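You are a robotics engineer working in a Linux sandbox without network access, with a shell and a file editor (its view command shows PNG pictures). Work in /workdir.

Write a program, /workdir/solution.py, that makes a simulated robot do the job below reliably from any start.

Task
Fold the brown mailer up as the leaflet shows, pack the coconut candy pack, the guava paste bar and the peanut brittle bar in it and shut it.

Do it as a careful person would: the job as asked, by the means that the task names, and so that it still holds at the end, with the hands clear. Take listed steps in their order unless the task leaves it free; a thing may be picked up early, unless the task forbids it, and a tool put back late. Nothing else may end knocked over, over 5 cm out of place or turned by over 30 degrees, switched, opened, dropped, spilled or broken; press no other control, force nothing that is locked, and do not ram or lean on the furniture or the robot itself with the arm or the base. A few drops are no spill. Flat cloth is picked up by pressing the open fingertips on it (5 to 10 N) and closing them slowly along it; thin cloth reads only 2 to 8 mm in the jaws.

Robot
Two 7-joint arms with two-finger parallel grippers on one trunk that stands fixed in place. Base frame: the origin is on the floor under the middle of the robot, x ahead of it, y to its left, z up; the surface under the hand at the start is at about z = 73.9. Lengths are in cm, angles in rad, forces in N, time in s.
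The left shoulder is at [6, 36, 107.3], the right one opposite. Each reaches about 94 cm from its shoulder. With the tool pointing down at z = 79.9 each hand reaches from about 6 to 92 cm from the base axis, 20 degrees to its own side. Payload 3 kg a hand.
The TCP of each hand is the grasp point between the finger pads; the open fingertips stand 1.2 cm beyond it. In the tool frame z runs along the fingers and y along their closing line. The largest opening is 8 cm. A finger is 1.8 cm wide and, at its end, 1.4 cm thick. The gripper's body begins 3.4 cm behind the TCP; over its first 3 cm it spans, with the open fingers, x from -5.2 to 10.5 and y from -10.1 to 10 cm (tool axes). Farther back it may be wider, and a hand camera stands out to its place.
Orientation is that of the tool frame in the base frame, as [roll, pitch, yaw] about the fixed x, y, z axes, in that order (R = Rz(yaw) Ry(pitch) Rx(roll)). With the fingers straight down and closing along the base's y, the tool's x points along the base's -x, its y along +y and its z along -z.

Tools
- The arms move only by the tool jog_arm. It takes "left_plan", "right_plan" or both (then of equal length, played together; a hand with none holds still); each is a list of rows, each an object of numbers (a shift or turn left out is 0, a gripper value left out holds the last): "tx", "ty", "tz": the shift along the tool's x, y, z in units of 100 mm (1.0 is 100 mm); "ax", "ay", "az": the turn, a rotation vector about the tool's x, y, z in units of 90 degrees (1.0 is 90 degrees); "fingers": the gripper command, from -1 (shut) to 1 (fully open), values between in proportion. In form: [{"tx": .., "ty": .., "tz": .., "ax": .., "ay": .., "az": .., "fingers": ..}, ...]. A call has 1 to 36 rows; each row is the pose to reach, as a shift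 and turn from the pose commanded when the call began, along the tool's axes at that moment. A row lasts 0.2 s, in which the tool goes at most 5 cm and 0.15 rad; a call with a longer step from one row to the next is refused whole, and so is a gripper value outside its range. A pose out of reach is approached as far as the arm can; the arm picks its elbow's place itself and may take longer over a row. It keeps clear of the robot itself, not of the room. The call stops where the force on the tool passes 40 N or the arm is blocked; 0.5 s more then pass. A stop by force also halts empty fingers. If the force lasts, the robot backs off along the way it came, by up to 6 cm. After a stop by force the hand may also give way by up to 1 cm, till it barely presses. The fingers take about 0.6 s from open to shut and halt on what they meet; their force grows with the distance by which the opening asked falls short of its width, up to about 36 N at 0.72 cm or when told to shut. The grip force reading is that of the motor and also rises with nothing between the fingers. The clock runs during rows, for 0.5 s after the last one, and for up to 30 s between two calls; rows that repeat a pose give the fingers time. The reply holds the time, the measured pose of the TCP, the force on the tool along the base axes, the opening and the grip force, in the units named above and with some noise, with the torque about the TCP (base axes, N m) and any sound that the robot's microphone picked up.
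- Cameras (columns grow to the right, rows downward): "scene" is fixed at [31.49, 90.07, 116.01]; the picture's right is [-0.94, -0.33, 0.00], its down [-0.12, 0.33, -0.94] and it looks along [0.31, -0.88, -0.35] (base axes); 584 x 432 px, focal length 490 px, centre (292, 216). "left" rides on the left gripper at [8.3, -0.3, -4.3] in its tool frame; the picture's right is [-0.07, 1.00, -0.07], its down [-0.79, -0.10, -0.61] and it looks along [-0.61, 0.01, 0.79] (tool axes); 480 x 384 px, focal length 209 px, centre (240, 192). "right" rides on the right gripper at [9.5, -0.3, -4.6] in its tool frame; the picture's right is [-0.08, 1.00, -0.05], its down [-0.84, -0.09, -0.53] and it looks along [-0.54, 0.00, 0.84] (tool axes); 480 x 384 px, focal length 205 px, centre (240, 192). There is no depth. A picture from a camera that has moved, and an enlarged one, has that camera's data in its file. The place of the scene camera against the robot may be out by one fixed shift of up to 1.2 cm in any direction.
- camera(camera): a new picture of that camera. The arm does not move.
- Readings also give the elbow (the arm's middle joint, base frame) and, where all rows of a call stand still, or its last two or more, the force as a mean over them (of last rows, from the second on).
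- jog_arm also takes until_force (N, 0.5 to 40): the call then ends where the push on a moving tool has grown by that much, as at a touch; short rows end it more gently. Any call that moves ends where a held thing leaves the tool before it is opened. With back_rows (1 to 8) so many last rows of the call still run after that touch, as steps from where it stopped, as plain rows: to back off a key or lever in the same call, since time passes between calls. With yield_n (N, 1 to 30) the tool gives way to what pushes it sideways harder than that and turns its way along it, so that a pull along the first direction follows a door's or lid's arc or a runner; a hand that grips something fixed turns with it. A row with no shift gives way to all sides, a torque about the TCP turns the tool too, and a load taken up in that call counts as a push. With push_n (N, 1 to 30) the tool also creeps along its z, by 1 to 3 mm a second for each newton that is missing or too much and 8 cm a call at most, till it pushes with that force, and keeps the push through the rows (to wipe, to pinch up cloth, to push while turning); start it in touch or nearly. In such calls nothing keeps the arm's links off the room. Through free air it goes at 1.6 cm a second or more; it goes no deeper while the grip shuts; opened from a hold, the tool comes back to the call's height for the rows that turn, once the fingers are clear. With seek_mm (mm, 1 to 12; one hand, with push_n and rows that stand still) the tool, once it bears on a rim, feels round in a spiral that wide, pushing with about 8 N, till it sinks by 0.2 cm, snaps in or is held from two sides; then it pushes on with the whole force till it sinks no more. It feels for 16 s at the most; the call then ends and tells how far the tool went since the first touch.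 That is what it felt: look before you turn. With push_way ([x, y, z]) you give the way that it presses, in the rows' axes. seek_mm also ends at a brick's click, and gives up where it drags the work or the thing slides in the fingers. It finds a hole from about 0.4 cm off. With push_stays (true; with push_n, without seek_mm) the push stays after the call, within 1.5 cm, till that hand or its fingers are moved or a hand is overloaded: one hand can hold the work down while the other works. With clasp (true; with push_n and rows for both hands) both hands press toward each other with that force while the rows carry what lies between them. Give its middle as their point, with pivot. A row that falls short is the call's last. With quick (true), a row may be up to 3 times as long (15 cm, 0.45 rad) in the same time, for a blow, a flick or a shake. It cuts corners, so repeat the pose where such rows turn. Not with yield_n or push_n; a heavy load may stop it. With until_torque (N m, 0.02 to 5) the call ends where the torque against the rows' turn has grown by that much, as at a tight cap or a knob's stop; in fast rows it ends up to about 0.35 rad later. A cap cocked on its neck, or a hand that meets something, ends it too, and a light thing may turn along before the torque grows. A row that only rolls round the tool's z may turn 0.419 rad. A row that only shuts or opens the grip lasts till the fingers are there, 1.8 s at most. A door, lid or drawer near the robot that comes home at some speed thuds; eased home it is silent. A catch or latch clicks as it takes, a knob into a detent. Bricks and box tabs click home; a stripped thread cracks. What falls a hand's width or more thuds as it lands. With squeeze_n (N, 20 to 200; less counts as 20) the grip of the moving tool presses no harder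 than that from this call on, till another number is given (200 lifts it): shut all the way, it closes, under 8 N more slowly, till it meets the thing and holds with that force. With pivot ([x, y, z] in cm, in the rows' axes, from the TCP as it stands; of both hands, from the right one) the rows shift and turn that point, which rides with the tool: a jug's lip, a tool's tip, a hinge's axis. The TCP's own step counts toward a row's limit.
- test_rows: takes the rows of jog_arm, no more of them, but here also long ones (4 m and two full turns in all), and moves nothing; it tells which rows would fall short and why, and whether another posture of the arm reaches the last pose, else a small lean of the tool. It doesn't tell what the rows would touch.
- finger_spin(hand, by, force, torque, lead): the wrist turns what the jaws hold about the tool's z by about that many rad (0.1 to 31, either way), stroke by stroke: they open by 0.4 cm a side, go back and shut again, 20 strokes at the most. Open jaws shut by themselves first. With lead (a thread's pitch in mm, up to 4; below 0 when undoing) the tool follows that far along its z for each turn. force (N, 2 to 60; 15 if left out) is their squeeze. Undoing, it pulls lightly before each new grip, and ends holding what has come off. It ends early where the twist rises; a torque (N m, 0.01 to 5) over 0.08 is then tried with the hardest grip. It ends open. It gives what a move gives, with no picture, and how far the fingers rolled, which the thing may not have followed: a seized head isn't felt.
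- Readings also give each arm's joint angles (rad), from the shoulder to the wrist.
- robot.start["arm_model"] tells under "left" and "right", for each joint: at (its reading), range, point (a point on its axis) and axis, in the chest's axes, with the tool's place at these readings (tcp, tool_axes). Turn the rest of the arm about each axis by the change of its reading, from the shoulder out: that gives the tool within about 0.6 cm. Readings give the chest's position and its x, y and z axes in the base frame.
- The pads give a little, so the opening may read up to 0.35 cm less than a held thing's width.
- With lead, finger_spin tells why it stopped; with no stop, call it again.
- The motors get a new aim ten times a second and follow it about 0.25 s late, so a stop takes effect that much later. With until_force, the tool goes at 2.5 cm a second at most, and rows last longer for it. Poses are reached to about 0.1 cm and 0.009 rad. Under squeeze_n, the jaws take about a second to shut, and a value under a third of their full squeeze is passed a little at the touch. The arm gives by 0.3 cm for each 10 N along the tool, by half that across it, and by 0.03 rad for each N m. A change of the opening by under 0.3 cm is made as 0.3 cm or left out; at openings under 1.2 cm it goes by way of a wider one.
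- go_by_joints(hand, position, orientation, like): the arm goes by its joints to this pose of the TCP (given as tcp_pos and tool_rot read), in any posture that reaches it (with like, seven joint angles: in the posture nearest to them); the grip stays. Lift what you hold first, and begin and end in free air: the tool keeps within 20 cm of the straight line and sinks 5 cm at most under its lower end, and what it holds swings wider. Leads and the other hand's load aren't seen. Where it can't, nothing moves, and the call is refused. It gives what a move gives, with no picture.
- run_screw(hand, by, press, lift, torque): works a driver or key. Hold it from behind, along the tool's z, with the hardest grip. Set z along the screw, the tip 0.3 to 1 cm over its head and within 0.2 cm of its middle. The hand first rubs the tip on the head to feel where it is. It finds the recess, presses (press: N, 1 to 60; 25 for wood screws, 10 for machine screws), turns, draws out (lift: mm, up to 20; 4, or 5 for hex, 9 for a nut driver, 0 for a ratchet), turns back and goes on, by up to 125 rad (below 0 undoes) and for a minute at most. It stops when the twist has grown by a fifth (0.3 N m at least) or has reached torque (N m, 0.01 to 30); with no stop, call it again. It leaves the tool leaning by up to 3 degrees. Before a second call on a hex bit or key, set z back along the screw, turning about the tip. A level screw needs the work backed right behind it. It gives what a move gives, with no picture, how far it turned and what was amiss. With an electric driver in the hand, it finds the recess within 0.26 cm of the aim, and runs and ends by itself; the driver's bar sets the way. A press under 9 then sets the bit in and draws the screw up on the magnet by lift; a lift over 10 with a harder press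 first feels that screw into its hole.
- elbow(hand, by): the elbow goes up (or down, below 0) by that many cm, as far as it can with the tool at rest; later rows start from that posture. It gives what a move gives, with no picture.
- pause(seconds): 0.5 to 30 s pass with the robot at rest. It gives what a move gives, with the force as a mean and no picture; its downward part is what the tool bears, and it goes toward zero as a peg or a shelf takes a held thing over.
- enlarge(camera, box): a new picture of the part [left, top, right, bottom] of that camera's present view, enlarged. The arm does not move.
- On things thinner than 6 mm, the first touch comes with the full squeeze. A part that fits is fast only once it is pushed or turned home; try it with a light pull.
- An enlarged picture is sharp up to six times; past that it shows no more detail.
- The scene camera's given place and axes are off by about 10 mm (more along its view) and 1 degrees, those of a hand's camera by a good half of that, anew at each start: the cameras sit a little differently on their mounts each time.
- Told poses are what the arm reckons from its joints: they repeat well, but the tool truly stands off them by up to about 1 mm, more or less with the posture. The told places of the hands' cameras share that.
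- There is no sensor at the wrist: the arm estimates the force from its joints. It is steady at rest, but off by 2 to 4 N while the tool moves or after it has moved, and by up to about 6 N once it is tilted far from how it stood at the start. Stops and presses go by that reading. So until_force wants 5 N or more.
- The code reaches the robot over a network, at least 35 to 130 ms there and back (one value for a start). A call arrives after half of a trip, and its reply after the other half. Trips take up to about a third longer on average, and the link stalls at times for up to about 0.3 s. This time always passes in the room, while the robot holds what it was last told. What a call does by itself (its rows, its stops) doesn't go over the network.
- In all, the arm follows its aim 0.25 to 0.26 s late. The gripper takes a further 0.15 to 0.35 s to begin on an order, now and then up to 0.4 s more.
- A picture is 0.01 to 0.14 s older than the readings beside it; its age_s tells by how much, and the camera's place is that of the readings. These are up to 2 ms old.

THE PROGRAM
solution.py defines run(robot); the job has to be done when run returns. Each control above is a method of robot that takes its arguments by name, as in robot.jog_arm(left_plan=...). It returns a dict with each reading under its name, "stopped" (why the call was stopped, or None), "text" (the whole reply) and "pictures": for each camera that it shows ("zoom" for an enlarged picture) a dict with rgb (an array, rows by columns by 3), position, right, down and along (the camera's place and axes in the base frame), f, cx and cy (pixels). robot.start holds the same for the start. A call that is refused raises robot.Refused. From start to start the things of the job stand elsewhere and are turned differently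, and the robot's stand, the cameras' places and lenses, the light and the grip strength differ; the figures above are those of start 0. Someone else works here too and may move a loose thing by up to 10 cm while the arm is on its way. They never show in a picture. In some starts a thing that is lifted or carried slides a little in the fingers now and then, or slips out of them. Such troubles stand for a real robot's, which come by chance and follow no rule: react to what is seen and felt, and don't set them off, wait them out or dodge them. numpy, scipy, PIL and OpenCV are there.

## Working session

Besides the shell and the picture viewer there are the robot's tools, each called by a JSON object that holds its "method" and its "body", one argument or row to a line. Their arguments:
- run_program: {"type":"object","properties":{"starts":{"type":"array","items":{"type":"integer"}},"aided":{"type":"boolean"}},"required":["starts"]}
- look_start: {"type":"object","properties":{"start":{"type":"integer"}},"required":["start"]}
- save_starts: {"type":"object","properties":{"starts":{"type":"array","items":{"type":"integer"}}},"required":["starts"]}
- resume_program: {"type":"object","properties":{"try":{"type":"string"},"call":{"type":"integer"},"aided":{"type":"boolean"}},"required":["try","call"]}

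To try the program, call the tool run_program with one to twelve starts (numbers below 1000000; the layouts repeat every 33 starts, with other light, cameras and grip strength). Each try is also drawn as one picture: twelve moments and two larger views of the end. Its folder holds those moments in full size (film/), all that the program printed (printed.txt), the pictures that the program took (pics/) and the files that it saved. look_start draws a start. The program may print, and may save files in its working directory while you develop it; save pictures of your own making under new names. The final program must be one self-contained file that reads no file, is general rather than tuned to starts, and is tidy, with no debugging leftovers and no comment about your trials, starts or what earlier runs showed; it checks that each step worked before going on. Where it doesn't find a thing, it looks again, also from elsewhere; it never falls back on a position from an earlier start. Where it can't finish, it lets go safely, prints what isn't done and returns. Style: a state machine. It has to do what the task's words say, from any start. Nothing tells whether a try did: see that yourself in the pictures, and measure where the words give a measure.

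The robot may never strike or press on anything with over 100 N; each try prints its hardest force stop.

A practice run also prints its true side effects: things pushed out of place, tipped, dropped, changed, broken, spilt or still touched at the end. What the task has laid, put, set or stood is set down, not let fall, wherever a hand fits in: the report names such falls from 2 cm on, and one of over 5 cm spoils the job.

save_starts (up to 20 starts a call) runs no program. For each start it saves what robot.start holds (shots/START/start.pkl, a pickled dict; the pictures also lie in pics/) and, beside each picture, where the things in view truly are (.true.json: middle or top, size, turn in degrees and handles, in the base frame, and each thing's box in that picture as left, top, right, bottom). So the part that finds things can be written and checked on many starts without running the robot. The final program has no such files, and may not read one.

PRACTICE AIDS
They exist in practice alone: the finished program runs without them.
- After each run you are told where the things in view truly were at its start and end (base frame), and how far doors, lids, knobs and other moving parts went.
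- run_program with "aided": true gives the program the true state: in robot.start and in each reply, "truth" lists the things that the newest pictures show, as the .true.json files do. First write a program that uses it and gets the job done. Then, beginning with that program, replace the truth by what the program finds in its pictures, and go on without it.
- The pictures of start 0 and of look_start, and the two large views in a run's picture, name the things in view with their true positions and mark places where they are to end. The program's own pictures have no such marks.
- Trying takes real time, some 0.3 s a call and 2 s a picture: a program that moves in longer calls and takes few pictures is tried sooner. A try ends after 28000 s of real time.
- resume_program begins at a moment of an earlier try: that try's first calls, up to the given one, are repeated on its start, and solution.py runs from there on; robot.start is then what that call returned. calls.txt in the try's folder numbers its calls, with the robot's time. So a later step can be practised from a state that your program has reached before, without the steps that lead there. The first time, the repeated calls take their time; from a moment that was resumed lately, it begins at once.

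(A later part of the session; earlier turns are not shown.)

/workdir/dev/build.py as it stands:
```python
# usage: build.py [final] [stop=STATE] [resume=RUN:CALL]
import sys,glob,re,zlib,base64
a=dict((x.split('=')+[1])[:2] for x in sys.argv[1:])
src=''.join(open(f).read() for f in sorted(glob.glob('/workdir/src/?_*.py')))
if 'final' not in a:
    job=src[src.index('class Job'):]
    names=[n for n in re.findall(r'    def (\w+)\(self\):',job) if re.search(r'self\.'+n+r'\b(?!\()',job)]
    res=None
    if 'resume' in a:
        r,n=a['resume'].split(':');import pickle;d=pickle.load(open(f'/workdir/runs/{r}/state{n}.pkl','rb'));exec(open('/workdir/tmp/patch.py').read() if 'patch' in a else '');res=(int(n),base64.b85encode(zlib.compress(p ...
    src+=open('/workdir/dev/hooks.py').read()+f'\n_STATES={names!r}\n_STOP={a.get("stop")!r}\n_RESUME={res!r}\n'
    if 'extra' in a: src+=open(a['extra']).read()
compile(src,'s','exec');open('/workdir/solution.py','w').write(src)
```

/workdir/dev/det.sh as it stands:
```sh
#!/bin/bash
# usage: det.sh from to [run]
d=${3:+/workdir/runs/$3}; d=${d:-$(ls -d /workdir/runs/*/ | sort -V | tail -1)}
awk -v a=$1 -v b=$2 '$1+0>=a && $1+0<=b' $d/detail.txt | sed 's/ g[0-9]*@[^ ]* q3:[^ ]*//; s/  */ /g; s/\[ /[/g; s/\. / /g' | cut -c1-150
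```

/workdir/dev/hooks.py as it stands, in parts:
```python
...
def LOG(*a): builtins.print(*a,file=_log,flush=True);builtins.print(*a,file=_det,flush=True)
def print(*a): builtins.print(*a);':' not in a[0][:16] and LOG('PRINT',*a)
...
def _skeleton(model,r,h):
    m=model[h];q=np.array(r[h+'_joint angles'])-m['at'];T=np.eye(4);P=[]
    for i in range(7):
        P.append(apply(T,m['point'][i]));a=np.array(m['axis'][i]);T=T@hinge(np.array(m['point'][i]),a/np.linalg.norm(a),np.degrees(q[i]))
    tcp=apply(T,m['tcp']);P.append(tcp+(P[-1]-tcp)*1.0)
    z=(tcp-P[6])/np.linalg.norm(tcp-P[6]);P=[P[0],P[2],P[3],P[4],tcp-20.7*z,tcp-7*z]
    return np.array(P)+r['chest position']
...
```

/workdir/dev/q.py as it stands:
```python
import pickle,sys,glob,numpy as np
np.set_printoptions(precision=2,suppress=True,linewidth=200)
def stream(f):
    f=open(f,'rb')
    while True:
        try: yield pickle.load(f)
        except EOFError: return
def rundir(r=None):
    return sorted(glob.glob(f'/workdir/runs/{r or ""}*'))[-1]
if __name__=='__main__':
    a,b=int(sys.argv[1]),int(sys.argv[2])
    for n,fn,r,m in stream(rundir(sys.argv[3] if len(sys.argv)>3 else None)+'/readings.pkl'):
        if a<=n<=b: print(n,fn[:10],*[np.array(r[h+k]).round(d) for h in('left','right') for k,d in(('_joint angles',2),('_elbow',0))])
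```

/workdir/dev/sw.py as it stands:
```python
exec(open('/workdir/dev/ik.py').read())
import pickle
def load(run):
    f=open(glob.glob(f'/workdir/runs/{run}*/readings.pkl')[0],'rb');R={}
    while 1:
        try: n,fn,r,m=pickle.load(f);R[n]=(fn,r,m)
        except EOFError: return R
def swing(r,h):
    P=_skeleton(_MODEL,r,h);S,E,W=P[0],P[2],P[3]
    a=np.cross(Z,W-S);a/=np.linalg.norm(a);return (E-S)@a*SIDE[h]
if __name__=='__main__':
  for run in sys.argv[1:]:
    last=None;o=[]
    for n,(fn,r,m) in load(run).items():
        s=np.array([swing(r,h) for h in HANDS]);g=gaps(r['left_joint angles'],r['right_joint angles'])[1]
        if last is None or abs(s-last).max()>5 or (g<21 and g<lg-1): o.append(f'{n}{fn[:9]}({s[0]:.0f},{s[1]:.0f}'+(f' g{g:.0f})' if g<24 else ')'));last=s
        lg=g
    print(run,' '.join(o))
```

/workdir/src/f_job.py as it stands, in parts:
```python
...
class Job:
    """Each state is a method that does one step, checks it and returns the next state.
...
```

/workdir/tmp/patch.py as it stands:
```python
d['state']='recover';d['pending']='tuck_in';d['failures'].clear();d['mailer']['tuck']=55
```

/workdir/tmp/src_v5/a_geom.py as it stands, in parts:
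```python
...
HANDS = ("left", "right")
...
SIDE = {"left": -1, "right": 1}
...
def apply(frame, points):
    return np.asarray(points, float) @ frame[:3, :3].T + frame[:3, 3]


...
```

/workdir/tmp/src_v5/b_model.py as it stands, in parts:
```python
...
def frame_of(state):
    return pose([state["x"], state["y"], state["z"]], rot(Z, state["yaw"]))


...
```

View /workdir/runs/115_start80/film.png

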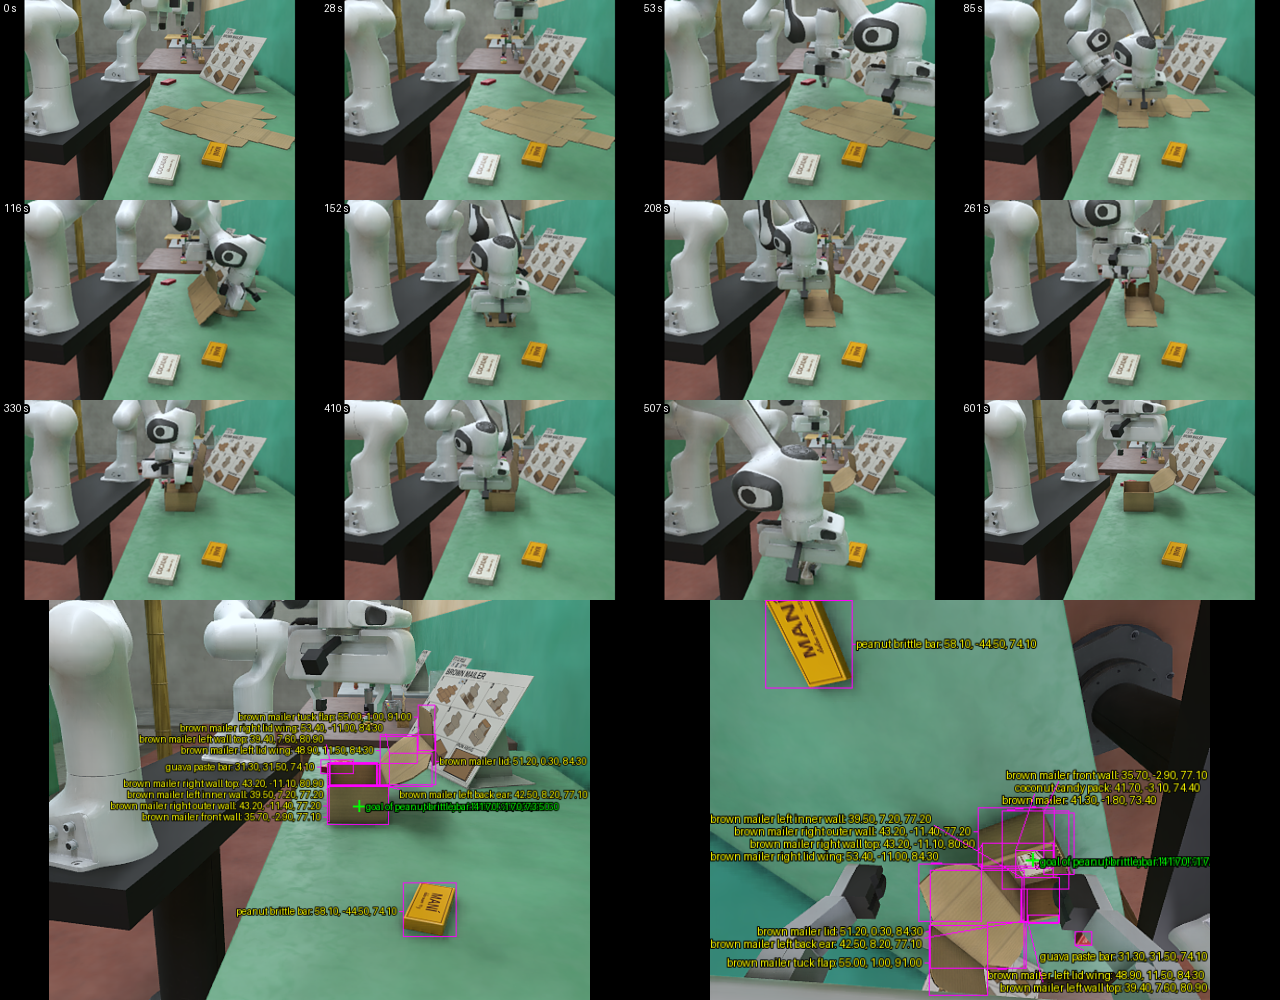

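```bash
cd /workdir && grep -n "gua=" runs/115_start80/detail.txt | sed 's/^\([0-9]*:[0-9]* [a-z_]*\).*\(gua=[^ ]*\).*/\1 \2/'; bash dev/det.sh 230 256 115_start80; python3 dev/q.py 230 256 115_start80 | cut -c1-80; cat dev/ik.py; cat dev/swept.py
```

```text
2:1 rise gua=[30.6,34.8,74.1]t0
201:180 raise_wall gua=[31.3,31.6,74.1]t0
231 pack_sweet lF[1 -2 0] R[28 -3 24.]F[0 0 -1]w7.96 [0.04 -0.11 -0.0 0.3]
232 look L[-18 -3.1 21 ]F[0 -1 1]w8.0 rF[0 -1 0] [0.04 -0.11 -0.0 0.4]
234 pick L[-39.4 -2.5 24 ]F[-1 0 1]w8.0 rF[1 -1 0] [0.11 -0.01 -0.0 -0.0]
236 pick L[-38.2 -2.6 19.9]F[0 -2 1]w8.0 rF[1 -1 1] [0.09 -0.01 -0.0 0.1]
237 pick L[-38.2 -2.6 19.9]F[0 -2 0]w8.0 rF[0 -1 0] [0.09 -0.01 -0.0 0.1]
238 pick L[-38.2 -2.6 19.9]F[0 -2 1]w8.0 rF[0 -1 1] [0.09 -0.01 -0.0 0.1]
239 pick L[-38.2 -2.6 19.9]F[0 -2 0]w8.0 rF[0 -1 0] [0.09 -0.01 -0.0 0.1]
240 let_go L[-38.2 -2.6 19.9]F[0 -2 0]w8.0 rF[0 -1 0] [0.09 -0.01 -0.0 0.1]
241 withdraw L[-38.2 -2.5 25.9]F[0 -1 0]w8.0 rF[1 0 0] [0.11 -0.01 -0.0 -0.0]
242 recover L[-38.2 -2.5 39.6]F[0 -2 -1]w8.0 rF[1 0 0] [0.09 -0.02 -0.0 0.1]
243 recover lF[1 -1 2] rF[1 0 1] [0.09 -0.02 -0.0 0.1]
244 let_go lF[1 -1 2] R[27.9 -3.1 24 ]F[1 0 1]w7.96 [0.09 -0.02 -0.0 0.1]
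245 recover lF[2 -1 2] R[27.9 -3 39.6]F[0 0 -2]w7.96 [0.11 0.03 -0.0 -0.4]
246 recover lF[2 -2 1] rF[0 -1 0] [0.11 0.03 -0.0 -0.4]
247 recover L[-28.1 -2.9 23.9]F[1 0 0]w8.0 R[27.9 -3 24 ]F[0 -1 1]w7.96 [0.09 -0.01 -0.0 0.1]
248 pack_sweet lF[1 0 0] R[27.9 -3 24 ]F[0 0 1]w7.96 [0.09 -0.01 -0.0 0.1]
249 look L[-18.1 -3 20.8]F[-1 -2 0]w8.0 rF[-1 -1 1] [0.09 -0.01 -0.0 0.1]
251 pick L[-35.9 -2.4 23.9]F[1 -1 1]w8.0 rF[0 0 0] [0.09 -0.01 -0.0 -0.1]
253 pick L[-35.9 -2.3 18.9]F[1 0 1]w8.0 rF[0 0 -1] [0.09 -0.01 -0.0 -0.1]
254 pick L[-36 -2.4 18.8]F[1 -1 1]w8.0 rF[0 0 -1] [0.09 -0.01 -0.0 -0.1]
255 pick L[-36 -2.4 18.8]F[1 -1 1]w8.0 rF[0 0 -1] [0.09 -0.01 -0.0 -0.1]
256 pick L[-36 -2.4 18.8]F[1 -1 1]w8.0 rF[0 0 -1] [0.09 -0.01 -0.0 -0.1]
231 pack_sweet [ 0.8  -0.8  -0.49  2.95 -0.42  0.97 -0.16] [ -4.  51. 135.] [ 1.
232 look [ 1.01 -0.44 -0.43  2.82 -0.27  0.74 -0.03] [  5.  43. 139.] [ 1.37 -0.
234 pick [ 0.63 -1.16 -0.76  3.02 -0.72  1.25 -1.34] [-12.  56. 125.] [ 1.37 -0.
236 pick [ 0.9  -1.37 -1.11  3.04 -1.09  1.41 -1.08] [ -7.  64. 117.] [ 1.37 -0.
237 pick [ 0.9  -1.37 -1.11  3.03 -1.09  1.41 -1.08] [ -7.  64. 117.] [ 1.37 -0.
238 pick [ 0.9  -1.37 -1.11  3.03 -1.09  1.41 -1.08] [ -7.  64. 117.] [ 1.37 -0.
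239 pick [ 0.9  -1.37 -1.11  3.03 -1.09  1.41 -1.08] [ -7.  64. 117.] [ 1.37 -0.
240 let_go [ 0.9  -1.37 -1.11  3.03 -1.09  1.41 -1.08] [ -7.  64. 117.] [ 1.37 -
241 withdraw [ 0.96 -1.43 -0.91  2.94 -0.9   1.55 -1.08] [ -6.  65. 117.] [ 1.37
242 recover [ 1.09 -1.36 -0.62  2.64 -0.61  1.77 -1.08] [ -4.  64. 120.] [ 1.37 
243 recover [ 0.22 -0.61 -0.04  2.48 -0.02  1.28  0.19] [ -5.  39. 138.] [ 1.37 
244 let_go [ 0.22 -0.61 -0.04  2.48 -0.02  1.28  0.18] [ -5.  39. 138.] [ 1.37 -
245 recover [ 0.22 -0.61 -0.04  2.48 -0.02  1.28  0.18] [ -5.  39. 138.] [ 1.36 
246 recover [ 0.22 -0.61 -0.04  2.48 -0.02  1.28  0.18] [ -5.  39. 138.] [ 0.22 
247 recover [ 0.46 -0.74 -0.09  2.97 -0.09  0.91 -0.4 ] [ -7.  44. 136.] [ 0.45 
248 pack_sweet [ 0.46 -0.74 -0.09  2.97 -0.09  0.91 -0.4 ] [ -7.  44. 136.] [ 0.
249 look [ 0.59 -0.4   0.04  2.83  0.01  0.72 -0.23] [  2.  38. 140.] [ 0.45 -0.
251 pick [ 0.48 -0.95 -0.45  3.04 -0.41  1.04 -1.47] [-11.  49. 132.] [ 0.45 -0.
253 pick [ 0.94 -1.21 -1.1   3.03 -1.06  1.25 -1.04] [ -4.  63. 122.] [ 0.45 -0.
254 pick [ 0.94 -1.2  -1.1   3.04 -1.07  1.25 -1.04] [ -5.  63. 122.] [ 0.45 -0.
255 pick [ 0.94 -1.2  -1.1   3.04 -1.07  1.25 -1.04] [ -5.  63. 122.] [ 0.45 -0.
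256 pick [ 0.94 -1.2  -1.1   3.04 -1.07  1.25 -1.04] [ -5.  63. 122.] [ 0.45 -0.
import sys,glob,re
src=''.join(open(f).read() for f in sorted(glob.glob('/workdir/src/?_*.py')));exec(src)
h=open('/workdir/dev/hooks.py').read();exec(h[h.index('def _skeleton'):h.index('class _Spy')])
from scipy.optimize import least_squares
np.set_printoptions(precision=2,suppress=True,linewidth=220)
CH=np.array([0,0,107.3])
def fk(hand,q):
    m=_MODEL[hand];q=np.array(q)-m['at'];T=np.eye(4)
    for i in range(7):
        a=np.array(m['axis'][i]);T=T@hinge(np.array(m['point'][i]),a/np.linalg.norm(a),np.degrees(q[i]))
    return pose(CH)@T@pose(m['tcp'],np.diag([-1.,1,-1]))
def ik(hand,T,q0,q3):
    def f(x):
        q=np.insert(x,2,q3);F=fk(hand,q)
        return np.r_[F[:3,3]-T[:3,3],20*Rotation.from_matrix(F[:3,:3].T@T[:3,:3]).as_rotvec()]
    s=least_squares(f,np.delete(q0,2));return np.insert(s.x,2,q3),s.cost
def gaps(ql,qr):
    r={'left_joint angles':ql,'right_joint angles':qr,'chest position':CH}
    S=[np.concatenate([np.linspace(a,b,12) for a,b in zip(P,P[1:])]) for P in (_skeleton(_MODEL,r,h) for h in HANDS)]
    D=np.linalg.norm(S[0][:,None]-S[1],axis=-1)
    return round(D[48:,48:].min(),1),round(min(D[:36].min(),D[:,:36].min()),1)
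import sys,glob,pickle
exec(''.join(open(f).read() for f in sorted(glob.glob('/workdir/src/?_*.py'))))
rec=[]
class A(Arms):
    def __init__(s): s.aim={h:pose([20*SIDE[h],-3,21],facing(60)) for h in HANDS};s.held={};s.clicks=0;s.reading={}
    def move(s,ways,*a,**k):
        f=sys._getframe(1)
        while isinstance(f.f_locals.get('self'),Arms): f=f.f_back
        for h,w in ways.items():
            for t in w:
                rec.extend((f.f_code.co_name,blend(s.aim[h],t,x)) for x in (.25,.5,.75,1));s.aim[h]=t
    wait=touch_down=lambda s,*a:None
    opening=lambda s,h:1;pinches=lambda s,h:True
J=Job.__new__(Job);J.arms=A();J.mailer=dict(x=0,y=0,z=0,yaw=0,**{n:0 for n in PANELS});J.failures=Counter();J.done=set();J.presser=None;J.pending=None
J.look=lambda h,*a:J.arms.go(h,J.ready(h));J.expect=lambda *a:None
for h in HANDS:J.arms.aim[h]=J.ready(h)
J.pinch_rim('left')
for s in 'fold_back crease_back take_front fold_ears fold_wall tip_lid_back fold_wing lower_lid tuck_in'.split(): getattr(J,s)()
ring=lambda r,z:[(r*np.cos(a),r*np.sin(a),z) for a in np.arange(0,6.28,.5)]
M=np.array([*(HAND_OUTLINE-3.4*Z),*(HAND_OUTLINE-10*Z),*ring(5,-12),*ring(6,-20),*ring(6,-29),(0,0,1.2)])
P=np.concatenate([apply(t,M) for n,t in rec]);N=np.repeat([n for n,t in rec],len(M));P[:,0]=abs(P[:,0])
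for lo in range(0,56,6):
    k=np.flatnonzero((P[:,0]>=lo)&(P[:,0]<lo+6))
    if len(k):
        i=k[P[k,1].argmax()];j=k[(P[k,1]-.5*P[k,2]).argmax()];print(lo,N[i],P[i].round(),'| lean:',N[j],P[j].round(),round(P[j,1]-.5*P[j,2]))
```

```bash
cd /workdir && python3 - <<'E'
import pickle,numpy as np
L=pickle.load(open('dev/layouts.pkl','rb'))
print(type(L),len(L));k=list(L)[0] if isinstance(L,dict) else 0;print(str(L[k])[:900])
E
ls dev shots | head -80
```

```text
<class 'dict'> 33
{'m': {'x': np.float64(54.88065387901751), 'y': np.float64(-8.85748407931464), 'z': 73.9, 'yaw': np.float64(-125.72205941045311)}, 'S': {'coconut candy pack': {'x': 55.5, 'y': -48.6, 'z': 73.9, 'yaw': np.float64(61.80502093753782), 'length': np.float64(11.005907504608603), 'width': np.float64(5.458937625582467)}, 'guava paste bar': {'x': 36.4, 'y': -34.7, 'z': 73.9, 'yaw': 133.0, 'length': 9.7, 'width': 4.6}, 'peanut brittle bar': {'x': 47.3, 'y': 25.6, 'z': 73.9, 'yaw': -139.0, 'length': 9.9, 'width': 4.5}}, 'e': array([ 0.1219035 , 32.13172556]), 'leaf': None}
dev:
blankposes.pkl
brief.sh
build.py
col.py
det.sh
dry.py
e1.py
e10.py
e11.py
e12.py
e13.py
e14.py
e15.py
e16.py
e17.py
e18.py
e19.py
e2.py
e20.py
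e21.py
e22.py
e23.py
e24.py
e25.py
e26.py
e27.py
e28.py
e3.py
e30.py
e31.py
e32.py
e33.py
e34.py
e35.py
e36.py
e37.py
e38.py
e4.py
e5.py
e6.py
e7.py
e8.py
e9.py
ed.py
geo.py
handview.py
hooks.py
ik.py
kin.py
last.sh
lay.py
lay2.py
layouts.pkl
lib0.py
lib1.py
lib2.py
lib2_last.py
mk.sh
mont.py
pl.py
q.py
rect.py
sh.py
sv.py
sw.py
swept.py
t1.py
tail.py
topview.py
tru.py
tv1.py
tv2.py
tv3.py
tv4.py
tv5.py
tv6.py
wp.py
xdry.py
```

```bash
cd /workdir && bash dev/det.sh 172 190 115_start96; python3 dev/q.py 172 190 115_start96; python3 dev/sw.py 115_start96 115_start80 115_start72 115_start74
```

```text
173 pinch_rim lF[0 -1 1] R[6.8 -5.7 5.1]F[-2 0 0]w3.05 [0.01 -0.02 0.0 0.1]
174 pinch lF[0 0 1] R[6.7 -5.7 5.1]F[-2 1 0]w1.34 [0.01 -0.02 0.0 0.1]
175 pinch lF[0 1 0] R[6.8 -5.7 5.1]F[0 -1 0]w0.29 [0.01 -0.02 0.0 0.1]
176 let_go L[-6.6 -5.6 5.2]F[-1 -1 0]w2.99 rF[-1 1 0] BW=88 [0.04 0.07 0.0 -0.2]
177 free L[-18.1 -7 15 ]F[-1 0 0]w2.99 rF[-2 0 0] [0.02 0.10 0.0 -0.2]
178 look L[-18.1 -3 21.1]F[-1 -1 0]w7.97 rF[-2 0 1] [0.02 0.10 0.0 -0.2]
180 raise_wall L[-27.7 -3.5 1.2]F[-1 -1 -1]w0.0 rF[0 -1 0] [-0.07 0.01 0.0 -0.1]
181 raise_wall lF[0 -1 0] R[6.7 -2.3 9.8]F[0 -1 -1]w0.29 [-0.13 0.60 2.6 -0.1 t27]
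182 raise_wall L[-24.2 -3.7 1.1]F[0 0 -1]w0.0 rF[0 -1 -1] [-0.13 0.56 2.6 -0.1 t27]
183 raise_wall L[-23.5 -3.6 3.8]F[-1 0 -1]w0.0 R[6.7 -5.7 5.2]F[0 0 -1]w0.29 LIW=8 LOW=14 LWT=8 [-0.10 0.08 0.0 -0.4 t1]
184 raise_wall L[-7.6 -1 9.2]F[-2 -1 2]w0.0 rF[1 1 -1] LFE=90 LIW=11 LOW=90 LWT=55 [-0.06 0.15 0.0 -0.8]
185 raise_wall L[-7.6 -1 9.2]F[-1 -1 2]w0.0 rF[1 1 -1] [-0.06 0.17 0.0 -0.5]
186 raise_wall L[-7.6 -1 9.2]F[-1 -1 2]w0.0 rF[1 1 -1] [-0.06 0.17 0.0 -0.5]
187 raise_wall L[-7.7 -1 9.2]F[-1 -1 2]w0.0 rF[0 1 -1] [-0.06 0.17 0.0 -0.5]
188 let_go L[-7.7 -1 9.1]F[-3 0 1]w2.98 rF[1 1 -1] LIW=10 LWT=59 [-0.06 0.10 0.0 -0.5 t1]
189 withdraw L[-9.4 -0.6 20.8]F[-1 -1 1]w3.0 rF[0 1 0] LIW=1 [-0.14 0.06 0.0 -0.1 t1]
190 recover L[-9.3 -0.5 37.9]F[-1 -1 0]w3.0 rF[-1 1 -2] LFE=88 [-0.14 0.06 0.0 -0.1 t1]
173 pinch_rim [-0.13  0.4   1.    2.7   0.94 -0.09 -1.73] [ 23.  31. 135.] [-0.32  0.39  1.12  2.76  1.06 -0.09 -1.91] [ 23. -34. 135.]
174 pinch [-0.13  0.4   1.    2.7   0.94 -0.09 -1.73] [ 23.  31. 135.] [-0.32  0.39  1.12  2.76  1.06 -0.09 -1.91] [ 23. -34. 135.]
175 pinch [-0.13  0.39  1.    2.7   0.94 -0.09 -1.73] [ 23.  31. 135.] [-0.32  0.39  1.12  2.76  1.06 -0.09 -1.91] [ 23. -34. 135.]
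176 let_go [-0.13  0.39  1.    2.7   0.94 -0.09 -1.73] [ 23.  31. 135.] [-0.32  0.39  1.12  2.76  1.06 -0.09 -1.91] [ 23. -34. 135.]
177 free [-0.33 -0.65  1.13  2.86  0.87  0.81 -1.29] [ -7.  24. 135.] [-0.32  0.39  1.12  2.76  1.06 -0.1  -1.91] [ 23. -34. 135.]
178 look [-0.44 -0.74  1.04  2.72  0.77  1.   -1.07] [ -8.  22. 133.] [-0.32  0.39  1.12  2.76  1.06 -0.1  -1.91] [ 23. -34. 135.]
180 raise_wall [-2.   -0.59  2.13  2.74  1.71  1.26  0.16] [ 21.  20. 131.] [-0.32  0.39  1.12  2.76  1.06 -0.09 -1.91] [ 23. -34. 135.]
181 raise_wall [-2.   -0.59  2.13  2.74  1.71  1.26  0.16] [ 21.  20. 131.] [-0.27  0.22  0.79  2.52  0.59  0.75 -1.45] [ 20. -34. 137.]
182 raise_wall [-1.93 -0.55  2.17  2.75  1.78  1.2   0.2 ] [ 20.  19. 132.] [-0.27  0.22  0.79  2.52  0.59  0.75 -1.45] [ 20. -34. 137.]
183 raise_wall [-1.83 -0.43  2.06  2.78  1.71  1.12  0.26] [ 17.  22. 134.] [-0.3   0.38  1.11  2.74  1.12 -0.08 -1.95] [ 22. -33. 135.]
184 raise_wall [-1.23 -0.34  2.01  2.55  1.18  0.6  -0.23] [  9.  20. 136.] [-0.3   0.38  1.12  2.74  1.12 -0.09 -1.95] [ 23. -34. 135.]
185 raise_wall [-1.23 -0.34  2.01  2.55  1.18  0.6  -0.23] [  8.  20. 136.] [-0.3   0.38  1.11  2.74  1.12 -0.09 -1.95] [ 23. -33. 135.]
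186 raise_wall [-1.23 -0.34  2.01  2.55  1.18  0.6  -0.23] [  8.  20. 136.] [-0.3   0.38  1.11  2.74  1.12 -0.09 -1.95] [ 23. -33. 135.]
187 raise_wall [-1.23 -0.34  2.01  2.55  1.18  0.6  -0.23] [  8.  20. 136.] [-0.3   0.38  1.11  2.74  1.12 -0.09 -1.95] [ 23. -33. 135.]
188 let_go [-1.24 -0.35  2.01  2.55  1.18  0.61 -0.23] [  8.  20. 136.] [-0.3   0.38  1.12  2.74  1.12 -0.09 -1.95] [ 23. -34. 135.]
189 withdraw [-0.48 -0.44  1.11  2.57  0.92  0.89 -0.02] [  0.  25. 137.] [-0.3   0.38  1.11  2.74  1.11 -0.08 -1.95] [ 23. -33. 135.]
190 recover [-0.4  -0.67  0.8   2.33  0.78  1.37  0.11] [ -6.  25. 136.] [-0.3   0.38  1.11  2.74  1.11 -0.08 -1.95] [ 23. -33. 135.]
115_start96 1rise(-0,0) 55rise(-3,5) 59lift_fron(1,-10) 75fold_back(-1,9 g22) 76fold_back(-1,9 g17) 80fold_back(-0,21) 82look(-1,27) 84crease_ba(-1,19) 86crease_ba(8,18) 88crease_ba(-11,18) 90crease_ba(-19,18 g24) 98take_fron(9,18) 102take_fron(9,23) 103stand_fro(-0,23) 109pinch_rim(-0,17 g19) 113free(7,17) 116fold_fron(-5,17 g23) 117fold_fron(-7,17 g20) 119fold_fron(4,17) 120fold_back(-12,17) 127fold_back(15,17) 130pinch_rim(-10,17 g23) 134free(-10,24) 137fold_fron(-10,11) 138fold_fron(-10,2 g23) 140fold_fron(-10,-3) 141fold_back(-10,-26) 148fold_back(-10,-9) 149look(-10,-17) 151raise_wal(-10,-22) 152raise_wal(-5,-22) 154raise_wal(-11,-23) 155raise_wal(-10,-6) 170seat_wall(-10,9) 173pinch_rim(-10,-11) 177free(18,-11) 181raise_wal(16,-5) 183raise_wal(12,-11) 191recover(-1,-11) 211recover(-12,-11) 213look(-7,-11) 215bring_wal(11,-11) 216bring_wal(1,-11) 221recover(-10,-11) 223look(-5,-11) 225bring_wal(9,-11) 227roll_wall(1,-11) 234withdraw(-2,18)
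115_start80 1rise(1,0) 37rise(6,-10) 41lift_fron(-6,4 g22) 42press_fla(-6,6 g17) 56look(-8,-5) 58fold_back(-8,1) 59fold_back(-9,1 g19) 70crease_ba(7,5) 71crease_ba(-3,5) 77crease_ba(6,5) 80take_fron(-7,5) 84take_fron(-7,-4) 91pinch_rim(-9,10 g17) 95free(-16,10) 98fold_fron(5,10 g22) 99fold_fron(7,10 g18) 101fold_fron(-1,10 g22) 102fold_back(-30,10) 109fold_back(-13,10) 110look(-20,10) 112pinch_rim(-14,10 g23) 116free(-13,-6) 119fold_fron(-13,2) 131look(-13,-4) 133raise_wal(-13,7) 134raise_wal(-24,7) 136raise_wal(-9,5) 153seat_wall(-9,-2) 154look(-9,-7) 156pinch_rim(-9,10 g23) 160free(-17,10) 163raise_wal(12,10) 165withdraw(-4,10) 178raise_wal(4,10) 182raise_wal(1,9 g20) 183raise_wal(2,9 g19) 198look(-6,9) 200tip_lid_b(0,9 g22) 203tip_lid_b(6,9 g24) 207tip_lid_b(1,9) 208look(-6,9) 211stand_bac(-6,-8) 212pack_swee(-13,-8) 219pick(-13,-14) 226lay_in(-13,-19) 231pack_swee(-13,-25) 232look(-6,-25) 234pick(-24,-25) 236pick(-31,-25) 243recover(-1,-25) 246recover(-1,-1) 251pick(-14,-4) 253pick(-29,-4) 260recover(-1,-4) 266pick(-16,-4) 268pick(-29,-4) 275recover(-1,-4) 281pick(-15,-4) 283pick(-29,-4)
115_start72 1rise(0,0) 78rise(-7,5) 82lift_fron(2,-5 g22) 83press_fla(2,-15 g18) 84lift_fron(23,-15 g21) 93lift_fron(23,-1) 94stand_fro(-0,-1 g23) 100look(-0,16) 102fold_back(-0,-16) 111press_fla(-0,-8) 112crease_ba(8,-8) 114withdraw(8,-20) 116recover(8,-1) 118lower_bas(-1,-6) 122press_fla(-1,10) 123crease_ba(9,10) 125withdraw(9,-9) 127lower_bas(-1,-6) 131press_fla(-1,11) 132crease_ba(10,11) 134crease_ba(-14,11) 138crease_ba(-21,11 g22) 144take_fron(9,11) 148take_fron(8,-6) 149stand_fro(-1,-6) 158pinch_rim(-1,-13 g23) 162free(14,-13) 166fold_fron(5,-13) 168fold_fron(-4,-13) 169fold_back(-29,-13) 176fold_back(-12,-13) 177look(-19,-13) 179pinch_rim(-7,-13) 183free(-7,-4) 190fold_back(-7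,4) 198look(-7,-2) 200raise_wal(-7,4) 201raise_wal(-23,4) 203raise_wal(-6,2) 220look(-6,-8) 226free(-17,-12) 229raise_wal(-24,-12) 233raise_wal(-8,-12) 248seat_wall(8,-12) 251tip_lid_b(0,-12) 259look(8,-12) 266pick(1,-10) 270pick(-5,-10) 279lay_in(6,-10) 280look(15,-10) 287pick(15,-1) 289pick(15,4) 298lay_in(15,-1) 306pick(15,4) 315lay_in(15,-1) 327fold_wing(-9,1) 330fold_wing(-3,1 g24) 335fold_wing(-8,1) 341fold_wing(12,1) 344pinch_rim(-12,1 g23) 373steady(-17,-14) 379look(-12,-15) 387tuck_in(10,-15) 393tuck_in(16,-15) 397tuck_in(11,-14) 404rise(18,-15) 406rise(-1,-15)
115_start74 1rise(-0,0) 8go_overhe(5,1) 11feel_tabl(-3,1) 18feel_tabl(4,1) 52pick(-2,2) 58withdraw(4,2) 68pick(-2,2) 77rise(5,2) 81slide_bla(-5,0) 89rise(11,1) 90go_overhe(3,1) 93lift_fron(-3,-2 g22) 94press_fla(-3,-7 g18) 104lift_fron(-3,-1) 109look(-7,7) 111fold_back(-7,-11) 115fold_back(-5,7) 117look(-7,14) 119crease_ba(-7,3) 120press_fla(-7,-7) 121crease_ba(-2,-7) 131look(4,-7) 133take_fron(-4,-7) 137take_fron(-3,5) 145pinch_rim(-7,-2 g17) 152fold_fron(6,-2 g22) 153fold_fron(6,-2 g18) 156fold_back(13,-2) 163fold_back(21,-2) 164look(15,-2) 166pinch_rim(-9,-2 g23) 170free(-9,7) 173fold_fron(-9,-3) 176fold_fron(-9,7) 177fold_back(-9,-14) 184fold_back(-9,14) 187raise_wal(-9,-11) 188raise_wal(-14,-11) 190raise_wal(-9,-10) 191raise_wal(-9,-3) 206seat_wall(-9,4) 216raise_wal(-23,-0) 220raise_wal(-3,-0 g21) 221raise_wal(-3,-0 g19) 315fold_wing(3,1) 320fold_wing(-3,1) 329fold_wing(5,1) 332pinch_rim(-9,1 g23) 358stand_bac(14,0) 361steady(14,7) 369lower_lid(-9,8) 372lower_lid(-2,8) 373look(11,8) 375tuck_in(-12,8) 380tuck_in(-6,8 g23) 385tuck_in(-5,-5) 392look(6,-5) 394rise(9,-15)
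```

```bash
cd /workdir && grep -E "^(155|156|184) " runs/115_start96/detail.txt | cut -c1-200; for r in runs/11[0-5]*; do grep -E " raise_wall " $r/detail.txt | grep -E "\[ ?-?5\.[0-9] " | sed "s|^|$r |" | sed 's/  */ /g' | cut -c1-150; done; python3 - <<'E'
exec(open('/workdir/dev/sw.py').read().split("if __name__")[0])
R=load('115_start96')
for n in (155,184):
    fn,r,m=R[n];I=np.linalg.inv(frame_of(m))
    for h in HANDS: print(n,h,apply(I,_skeleton(_MODEL,r,h)).round(0).tolist())
E
```

```text
155 raise_wall lF[0 0 0] R[ 6.5 -0.9  8.8]F[ 0 -1  1]w0.0 g18@4.9/4.9 q3:1.0,1.0 RBE=91 RFE=90 RIW=10 ROW=90 RWT=68 [0.09 -0.03 0.0 0.2]
156 raise_wall lF[0 0 2] R[ 6.6 -0.9  8.7]F[0 2 2]w2.0 g17@4.9/4.9 q3:1.0,0.9 RWT=72 [0.17 -0.08 0.0 -0.0]
184 raise_wall L[-7.6 -1.   9.2]F[-2 -1  2]w0.0 rF[ 1  1 -1] g21@4.9/4.9 q3:2.0,1.1 LFE=90 LIW=11 LOW=90 LWT=55 [-0.06 0.15 0.0 -0.8]
155 left [[-38.0, -34.0, 32.0], [-39.0, -22.0, 62.0], [-33.0, -17.0, 60.0], [-13.0, -15.0, 26.0], [-14.0, -6.0, 26.0], [-9.0, -6.0, 13.0]]
155 right [[34.0, -34.0, 32.0], [37.0, -27.0, 63.0], [33.0, -21.0, 62.0], [15.0, -6.0, 31.0], [8.0, 1.0, 31.0], [7.0, -0.0, 17.0]]
184 left [[-38.0, -34.0, 32.0], [-28.0, -38.0, 62.0], [-22.0, -32.0, 61.0], [-12.0, -8.0, 31.0], [-14.0, 0.0, 30.0], [-10.0, -0.0, 17.0]]
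184 right [[34.0, -34.0, 32.0], [38.0, -22.0, 62.0], [32.0, -17.0, 60.0], [11.0, -14.0, 27.0], [14.0, -6.0, 26.0], [10.0, -6.0, 13.0]]
```

```bash
cd /workdir && grep -h "meet the other arm" runs/*/log.txt | grep '!' | awk '{print $3}' | sort | uniq -c; for r in $(ls -d runs/* | sort -V | tail -45); do grep -h "meet the other arm" $r/log.txt 2>/dev/null| grep '!' | head -3 | sed "s|^|$r|" | sed 's/hand out of reach, approached as far as the arm can//' | cut -c1-170; done; grep -l "elbow(" dev/*.py tmp/*.py | head
```

```text
      1 _bb
      3 bring_wall_back
      3 fold_back
      1 fold_front_ear
      1 fold_wing
      4 lay_in
      4 raise_wall
      4 recover
      4 roll_wall
      1 tuck_in
runs/088_start6   ! 367 tuck_in {'right ': 'row 6 (row 6: the arm would meet the other arm; short by 0.4 cm and 0.017 rad)'}
runs/094_start1   ! 55 fold_back {'left ': 'row 10 (row 10: the arm would meet the other arm; short by 2.2 cm and 0.0 rad)'}
runs/098_start5   ! 271 lay_in {'left ': 'row 29 (row 29: the arm would meet the other arm; short by 0.3 cm and 0.0 rad)'}
runs/098_start5   ! 289 lay_in {'left ': 'row 29 (row 29: the arm would meet the other arm; short by 0.4 cm and 0.0 rad)'}
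runs/098_start5   ! 307 lay_in {'left ': 'row 30 (row 30: the arm would meet the other arm; short by 1.7 cm and 0.0 rad)'}
runs/100_start62   ! 109 fold_back {'left ': 'row 13 (row 13: the arm would meet the other arm; short by 0.9 cm and 0.0 rad)'}
runs/103_start62   ! 200 bring_wall_back {'right ': 'row 12 (row 12: the arm would meet the other arm; short by 0.5 cm and 0.052 rad)'}
runs/103_start62   ! 210 bring_wall_back {'right ': 'row 11 (row 11: the arm would meet the other arm; short by 0.6 cm and 0.07 rad)'}
runs/103_start62   ! 218 bring_wall_back {'right ': 'row 11 (row 11: the arm would meet the other arm; short by 0.6 cm and 0.07 rad)'}
runs/105_start62   ! 200 _bb {'right ': 'row 12 (row 12: the arm would meet the other arm; short by 0.4 cm and 0.035 rad)'}
runs/108_start86   ! 135 recover {'left ': 'row 3 (row 3: the arm would meet the other arm; short by 3.8 cm and 0.0 rad)'}
runs/108_start86   ! 136 recover {'left ': 'row 1 (row 1: the arm would meet the other arm; short by 3.7 cm and 0.0 rad)'}
runs/108_start86   ! 137 recover {'left ': 'row 1 (row 1: the arm would meet the other arm; short by 3.7 cm and 0.0 rad)'}
runs/111_start86   ! 180 roll_wall {'right ': 'row 10 (row 10: the arm would meet the other arm; short by 0.6 cm and 0.0 rad)'}
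runs/111_start86   ! 181 roll_wall {'right ': 'row 1 (row 1: the arm would meet the other arm; short by 0.3 cm and 0.0 rad)'}
runs/111_start86   ! 182 roll_wall {'right ': 'row 1 (row 1: the arm would meet the other arm; short by 0.3 cm and 0.0 rad)'}
runs/112_start79   ! 136 fold_front_ear {'right ': 'row 18 (row 18: the arm would meet the other arm; short by 0.6 cm and 0.0 rad)'}
runs/115_start96   ! 76 fold_back {'left ': 'row 13 (row 13: the arm would meet the other arm; short by 0.6 cm and 0.0 rad)'}
runs/115_start96   ! 184 raise_wall {'left ': 'row 34 (row 34: the arm would meet the other arm; short by 0.6 cm and 0.087 rad)'}
runs/115_start96   ! 185 raise_wall {'left ': 'row 1 (row 1: the arm would meet the other arm; short by 0.7 cm and 0.105 rad)'}
```

```bash
cd /workdir && cat > tmp/x2.py <<'E'

def _sw(r,h):
    P=_skeleton(_MODEL,r,h);S,E,W=P[0],P[2],P[3]
    a=np.cross(Z,W-S);a/=np.linalg.norm(a);return (E-S)@a*SIDE[h]
def _el(J,h,by):
    r=J.arms.reading;t=r['t'];LOG('before',h,round(_sw(r,h),1),r[h+'_joint angles'],r[h+'_elbow'],r[h+'_tcp_pos'])
    t0=time.time();r=J.arms.reading=J.robot.elbow(hand=h,by=by)
    LOG('after ',by,round(_sw(r,h),1),r[h+'_joint angles'],r[h+'_elbow'],r[h+'_tcp_pos'],round(r['t']-t,1),round(time.time()-t0,1),r['text'][:200].replace('\n','|'))
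_pr=Job.pinch_rim
def _pr2(self,hand):
    _pr(self,hand);_el(self,hand,20);_el(self,hand,20)
Job.pinch_rim=_pr2
_rw=Job.raise_wall
def _rw2(self,hand):
    _el(self,hand,20);_rw(self,hand);_el(self,hand,20)
Job.raise_wall=_rw2
E
python3 dev/build.py resume=115_start96:172 stop=tip_lid_back extra=tmp/x2.py
```

```text
(no output)
```

{"method": "resume_program", "body": {
  "try": "115_start96",
  "call": 172,
  "aided": true
}}

```text
start 96: the program ran to its end; ended at 449 s after 34 calls; force stops 0; side effects: sweets box front is still touched; picture: runs/116_start96/film.png
truly, at the start (base frame, cm): brown mailer middle [43.8, 2.9, 75.0], turned -113.0 degrees; coconut candy pack middle [54.4, -29.3, 75.7]; brown mailer inside top [44.1, 2.8, 75.2], turned -113.0 degrees; guava paste bar middle [65.7, -31.4, 75.8], turned -128.0 degrees; peanut brittle bar middle [40.4, 38.6, 75.8], turned 136.0 degrees; brown mailer left inner wall middle [52.3, 22.9, 75.0], turned to 0.0 degrees (shut 90.0, open 0.0); brown mailer left wall top middle [50.7, 19.2, 75.0], turned to 0.0 degrees (shut 90.0, open 0.0); brown mailer left back ear middle [57.0, 10.3, 75.0], turned to 0.0 degrees (shut 90.0, open 0.0); brown mailer left outer wall middle [49.1, 15.4, 75.0], turned to -0.0 degrees (shut 90.0, open 0.0); leaflet middle [72.7, 40.2, 88.2], turned -60.0 degrees; brown mailer right lid wing middle [56.4, -14.9, 75.0], turned to 0.0 degrees (shut 90.0, open 0.0); brown mailer left lid wing middle [65.4, 6.2, 75.0], turned to 0.0 degrees (shut 90.0, open 0.0); brown mailer left front ear middle [40.0, 17.6, 75.0], turned to -0.0 degrees (shut 90.0, open 0.0); brown mailer right back ear middle [47.6, -11.8, 75.0], turned to 0.0 degrees (shut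 90.0, open 0.0); brown mailer back wall middle [52.4, -0.8, 75.0], turned to -0.0 degrees (shut 90.0, open 0.0); brown mailer tuck flap middle [69.1, -7.9, 75.0], turned to -0.0 degrees (shut 90.0, open 0.0)
truly, at the end (base frame, cm): brown mailer middle [39.8, -2.0, 75.1], turned -91.0 degrees; coconut candy pack middle [50.8, -39.3, 75.7]; brown mailer inside top [40.2, -2.0, 75.2], turned -91.0 degrees; guava paste bar middle [65.7, -31.4, 75.8], turned -128.0 degrees; peanut brittle bar middle [40.4, 38.6, 75.8], turned 136.0 degrees; brown mailer right wall top middle [39.7, -11.5, 82.6], turned to 89.3 degrees (shut 90.0, open 0.0); brown mailer right inner wall middle [39.7, -11.1, 78.9], turned to 90.1 degrees (shut 90.0, open 0.0); brown mailer right outer wall middle [39.7, -11.8, 78.9], turned to 89.6 degrees (shut 90.0, open 0.0); brown mailer front wall middle [34.2, -1.9, 78.8], turned to 90.3 degrees (shut 90.0, open 0.0); brown mailer right back ear middle [42.9, -11.5, 78.7], turned to 89.5 degrees (shut 90.0, open 0.0); brown mailer back wall middle [45.5, -2.0, 78.8], turned to 89.4 degrees (shut 90.0, open 0.0); brown mailer right lid wing middle [45.4, -13.5, 88.0], turned to 1.2 degrees (shut 90.0, open 0.0); brown mailer left lid wing middle [45.7, 9.5, 88.0], turned to 1.0 degrees (shut 90.0, open 0.0); brown mailer lid middle [45.6, -2.0, 88.1], turned to 0.1 degrees (shut 90.0, open 0.0); brown mailer left wall top middle [39.9, 7.5, 82.6], turned to 89.1 degrees (shut 90.0, open 0.0); brown mailer left outer wall middle [39.9, 7.9, 78.8], turned to 89.6 degrees (shut 90.0, open 0.0)
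truly, parts that move: brown mailer left inner wall turns from 90 (shut) to 0 (open) degrees: 0 at the start, 0 to 99.3 on the way, 90.4 at the end; brown mailer left wall top turns from 90 (shut) to 0 (open) degrees: 0 at the start, 0 to 99.5 on the way, 89.1 at the end; brown mailer left back ear turns from 90 (shut) to 0 (open) degrees: 0 at the start, -75.1 to 154.3 on the way, 90 at the end; brown mailer left outer wall turns from 90 (shut) to 0 (open) degrees: -0 at the start, -1.7 to 90.3 on the way, 89.6 at the end; brown mailer right lid wing turns from 90 (shut) to 0 (open) degrees: 0 at the start, 0 to 1.3 on the way, 1.2 at the end; brown mailer left lid wing turns from 90 (shut) to 0 (open) degrees: 0 at the start, 0 to 1.3 on the way, 1 at the end; brown mailer left front ear turns from 90 (shut) to 0 (open) degrees: -0 at the start, -0 to 151.5 on the way, 89.5 at the end; brown mailer right back ear turns from 90 (shut) to 0 (open) degrees: 0 at the start, -75.1 to 153.9 on the way, 89.5 at the end
Not done: coconut candy pack, guava paste bar, peanut brittle bar, left wing, right wing, lid.
```

```bash
cd /workdir && cat $(ls -d runs/*/ | sort -V | tail -1)log.txt | cut -c1-330
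```

```text
fold_wall #172 t0   
   fit#174r 126 0.76 [0.01 -0.00 0.0 0.2] -> [0.02 0.07 0.0 0.1] | BW=88 FW=90 LBE=90 LFE=88 RFE=90 RLW=1 
before right -11.0 [-0.304, 0.386, 1.117, 2.749, 1.108, -0.089, -1.946] [22.8, -33.5, 135.24] [34.08, -9.12, 81.14]
   ! 178 _el {'right hand out of reach, approached as far as the arm can': 'row 1'}
after  20 -11.0 [-0.305, 0.386, 1.117, 2.749, 1.108, -0.089, -1.946] [22.8, -33.5, 135.24] [34.07, -9.12, 81.14] 0.9 4.1 t: 391.9|left_tcp_pos: [34.25, 5.07, 81.22]|left_tool_rot: [-3.142, 0.372, 1.567]|left_ft_force: [-1.9, 1.3, -0.2]|left_torque: [0.19, -0.01, 0.09]|left_width: 0.29|left_grip_force: 36.9|left_joint an
before right -11.0 [-0.305, 0.386, 1.117, 2.749, 1.108, -0.089, -1.946] [22.8, -33.5, 135.24] [34.07, -9.12, 81.14]
   ! 179 _el {'right hand out of reach, approached as far as the arm can': 'row 1'}
after  20 -11.0 [-0.305, 0.387, 1.117, 2.749, 1.108, -0.089, -1.946] [22.8, -33.5, 135.24] [34.07, -9.11, 81.14] 0.9 4.1 t: 392.8|left_tcp_pos: [34.25, 5.08, 81.22]|left_tool_rot: [-3.142, 0.372, 1.567]|left_ft_force: [-1.0, 2.0, 1.1]|left_torque: [-0.54, -0.02, -0.07]|left_width: 0.29|left_grip_force: 37.0|left_joint a
   fit#183l 133 0.71 [0.04 0.08 0.0 -0.1] -> [-0.06 0.04 0.0 -0.0] back=87 l wall=0 | RBE=90 RIW=90 ROW=90 RWT=89 
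before left 19.7 [-0.436, -0.745, 1.047, 2.724, 0.778, 1.005, -1.07] [-7.69, 21.7, 133.3] [36.87, 16.23, 97.14]
   ! 184 _el {'left hand out of reach, approached as far as the arm can': 'row 1'}
after  20 7.2 [0.098, -0.456, 0.503, 2.77, 0.309, 0.796, -0.717] [-1.69, 32.79, 138.87] [36.9, 16.25, 97.1] 1.9 5.9 t: 399.8|left_tcp_pos: [36.9, 16.25, 97.1]|left_tool_rot: [-3.138, 0.007, 2.086]|left_ft_force: [-1.6, 2.1, 0.5]|left_torque: [-0.27, -0.16, -0.04]|left_width: 7.97|left_grip_force: 0.1|left_joint ang
before left -1.1 [0.463, 0.148, 0.253, 2.59, -0.099, 0.412, 0.796] [16.29, 28.49, 137.41] [38.9, 6.42, 84.7]
   ! 193 _el {'left hand out of reach, approached as far as the arm can': 'row 1'}
after  20 -1.1 [0.463, 0.148, 0.253, 2.59, -0.099, 0.412, 0.796] [16.29, 28.49, 137.41] [38.89, 6.42, 84.69] 0.9 2.4 t: 425.0|left_tcp_pos: [38.89, 6.42, 84.69]|left_tool_rot: [3.138, 0.0, 3.133]|left_ft_force: [-0.4, 1.2, 1.4]|left_torque: [-0.18, -0.03, 0.12]|left_width: 5.58|left_grip_force: 0.1|left_joint angles
   ! 200 roll_wall {'heard': 'click, click'}
   fit#206l 107 0.68 [-0.06 0.04 0.0 -0.1] -> [-0.02 0.07 0.0 -0.1] back=88 l wall=89 | LWT=89 
tip_lid_back #206 t449  [-0.02 0.07 0.0 -0.1] {'seat_wall': 23}
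work [ 40  -2 -90] [ 38.85  -2.01 -82.  ] left
END #206 t449 real206  
```

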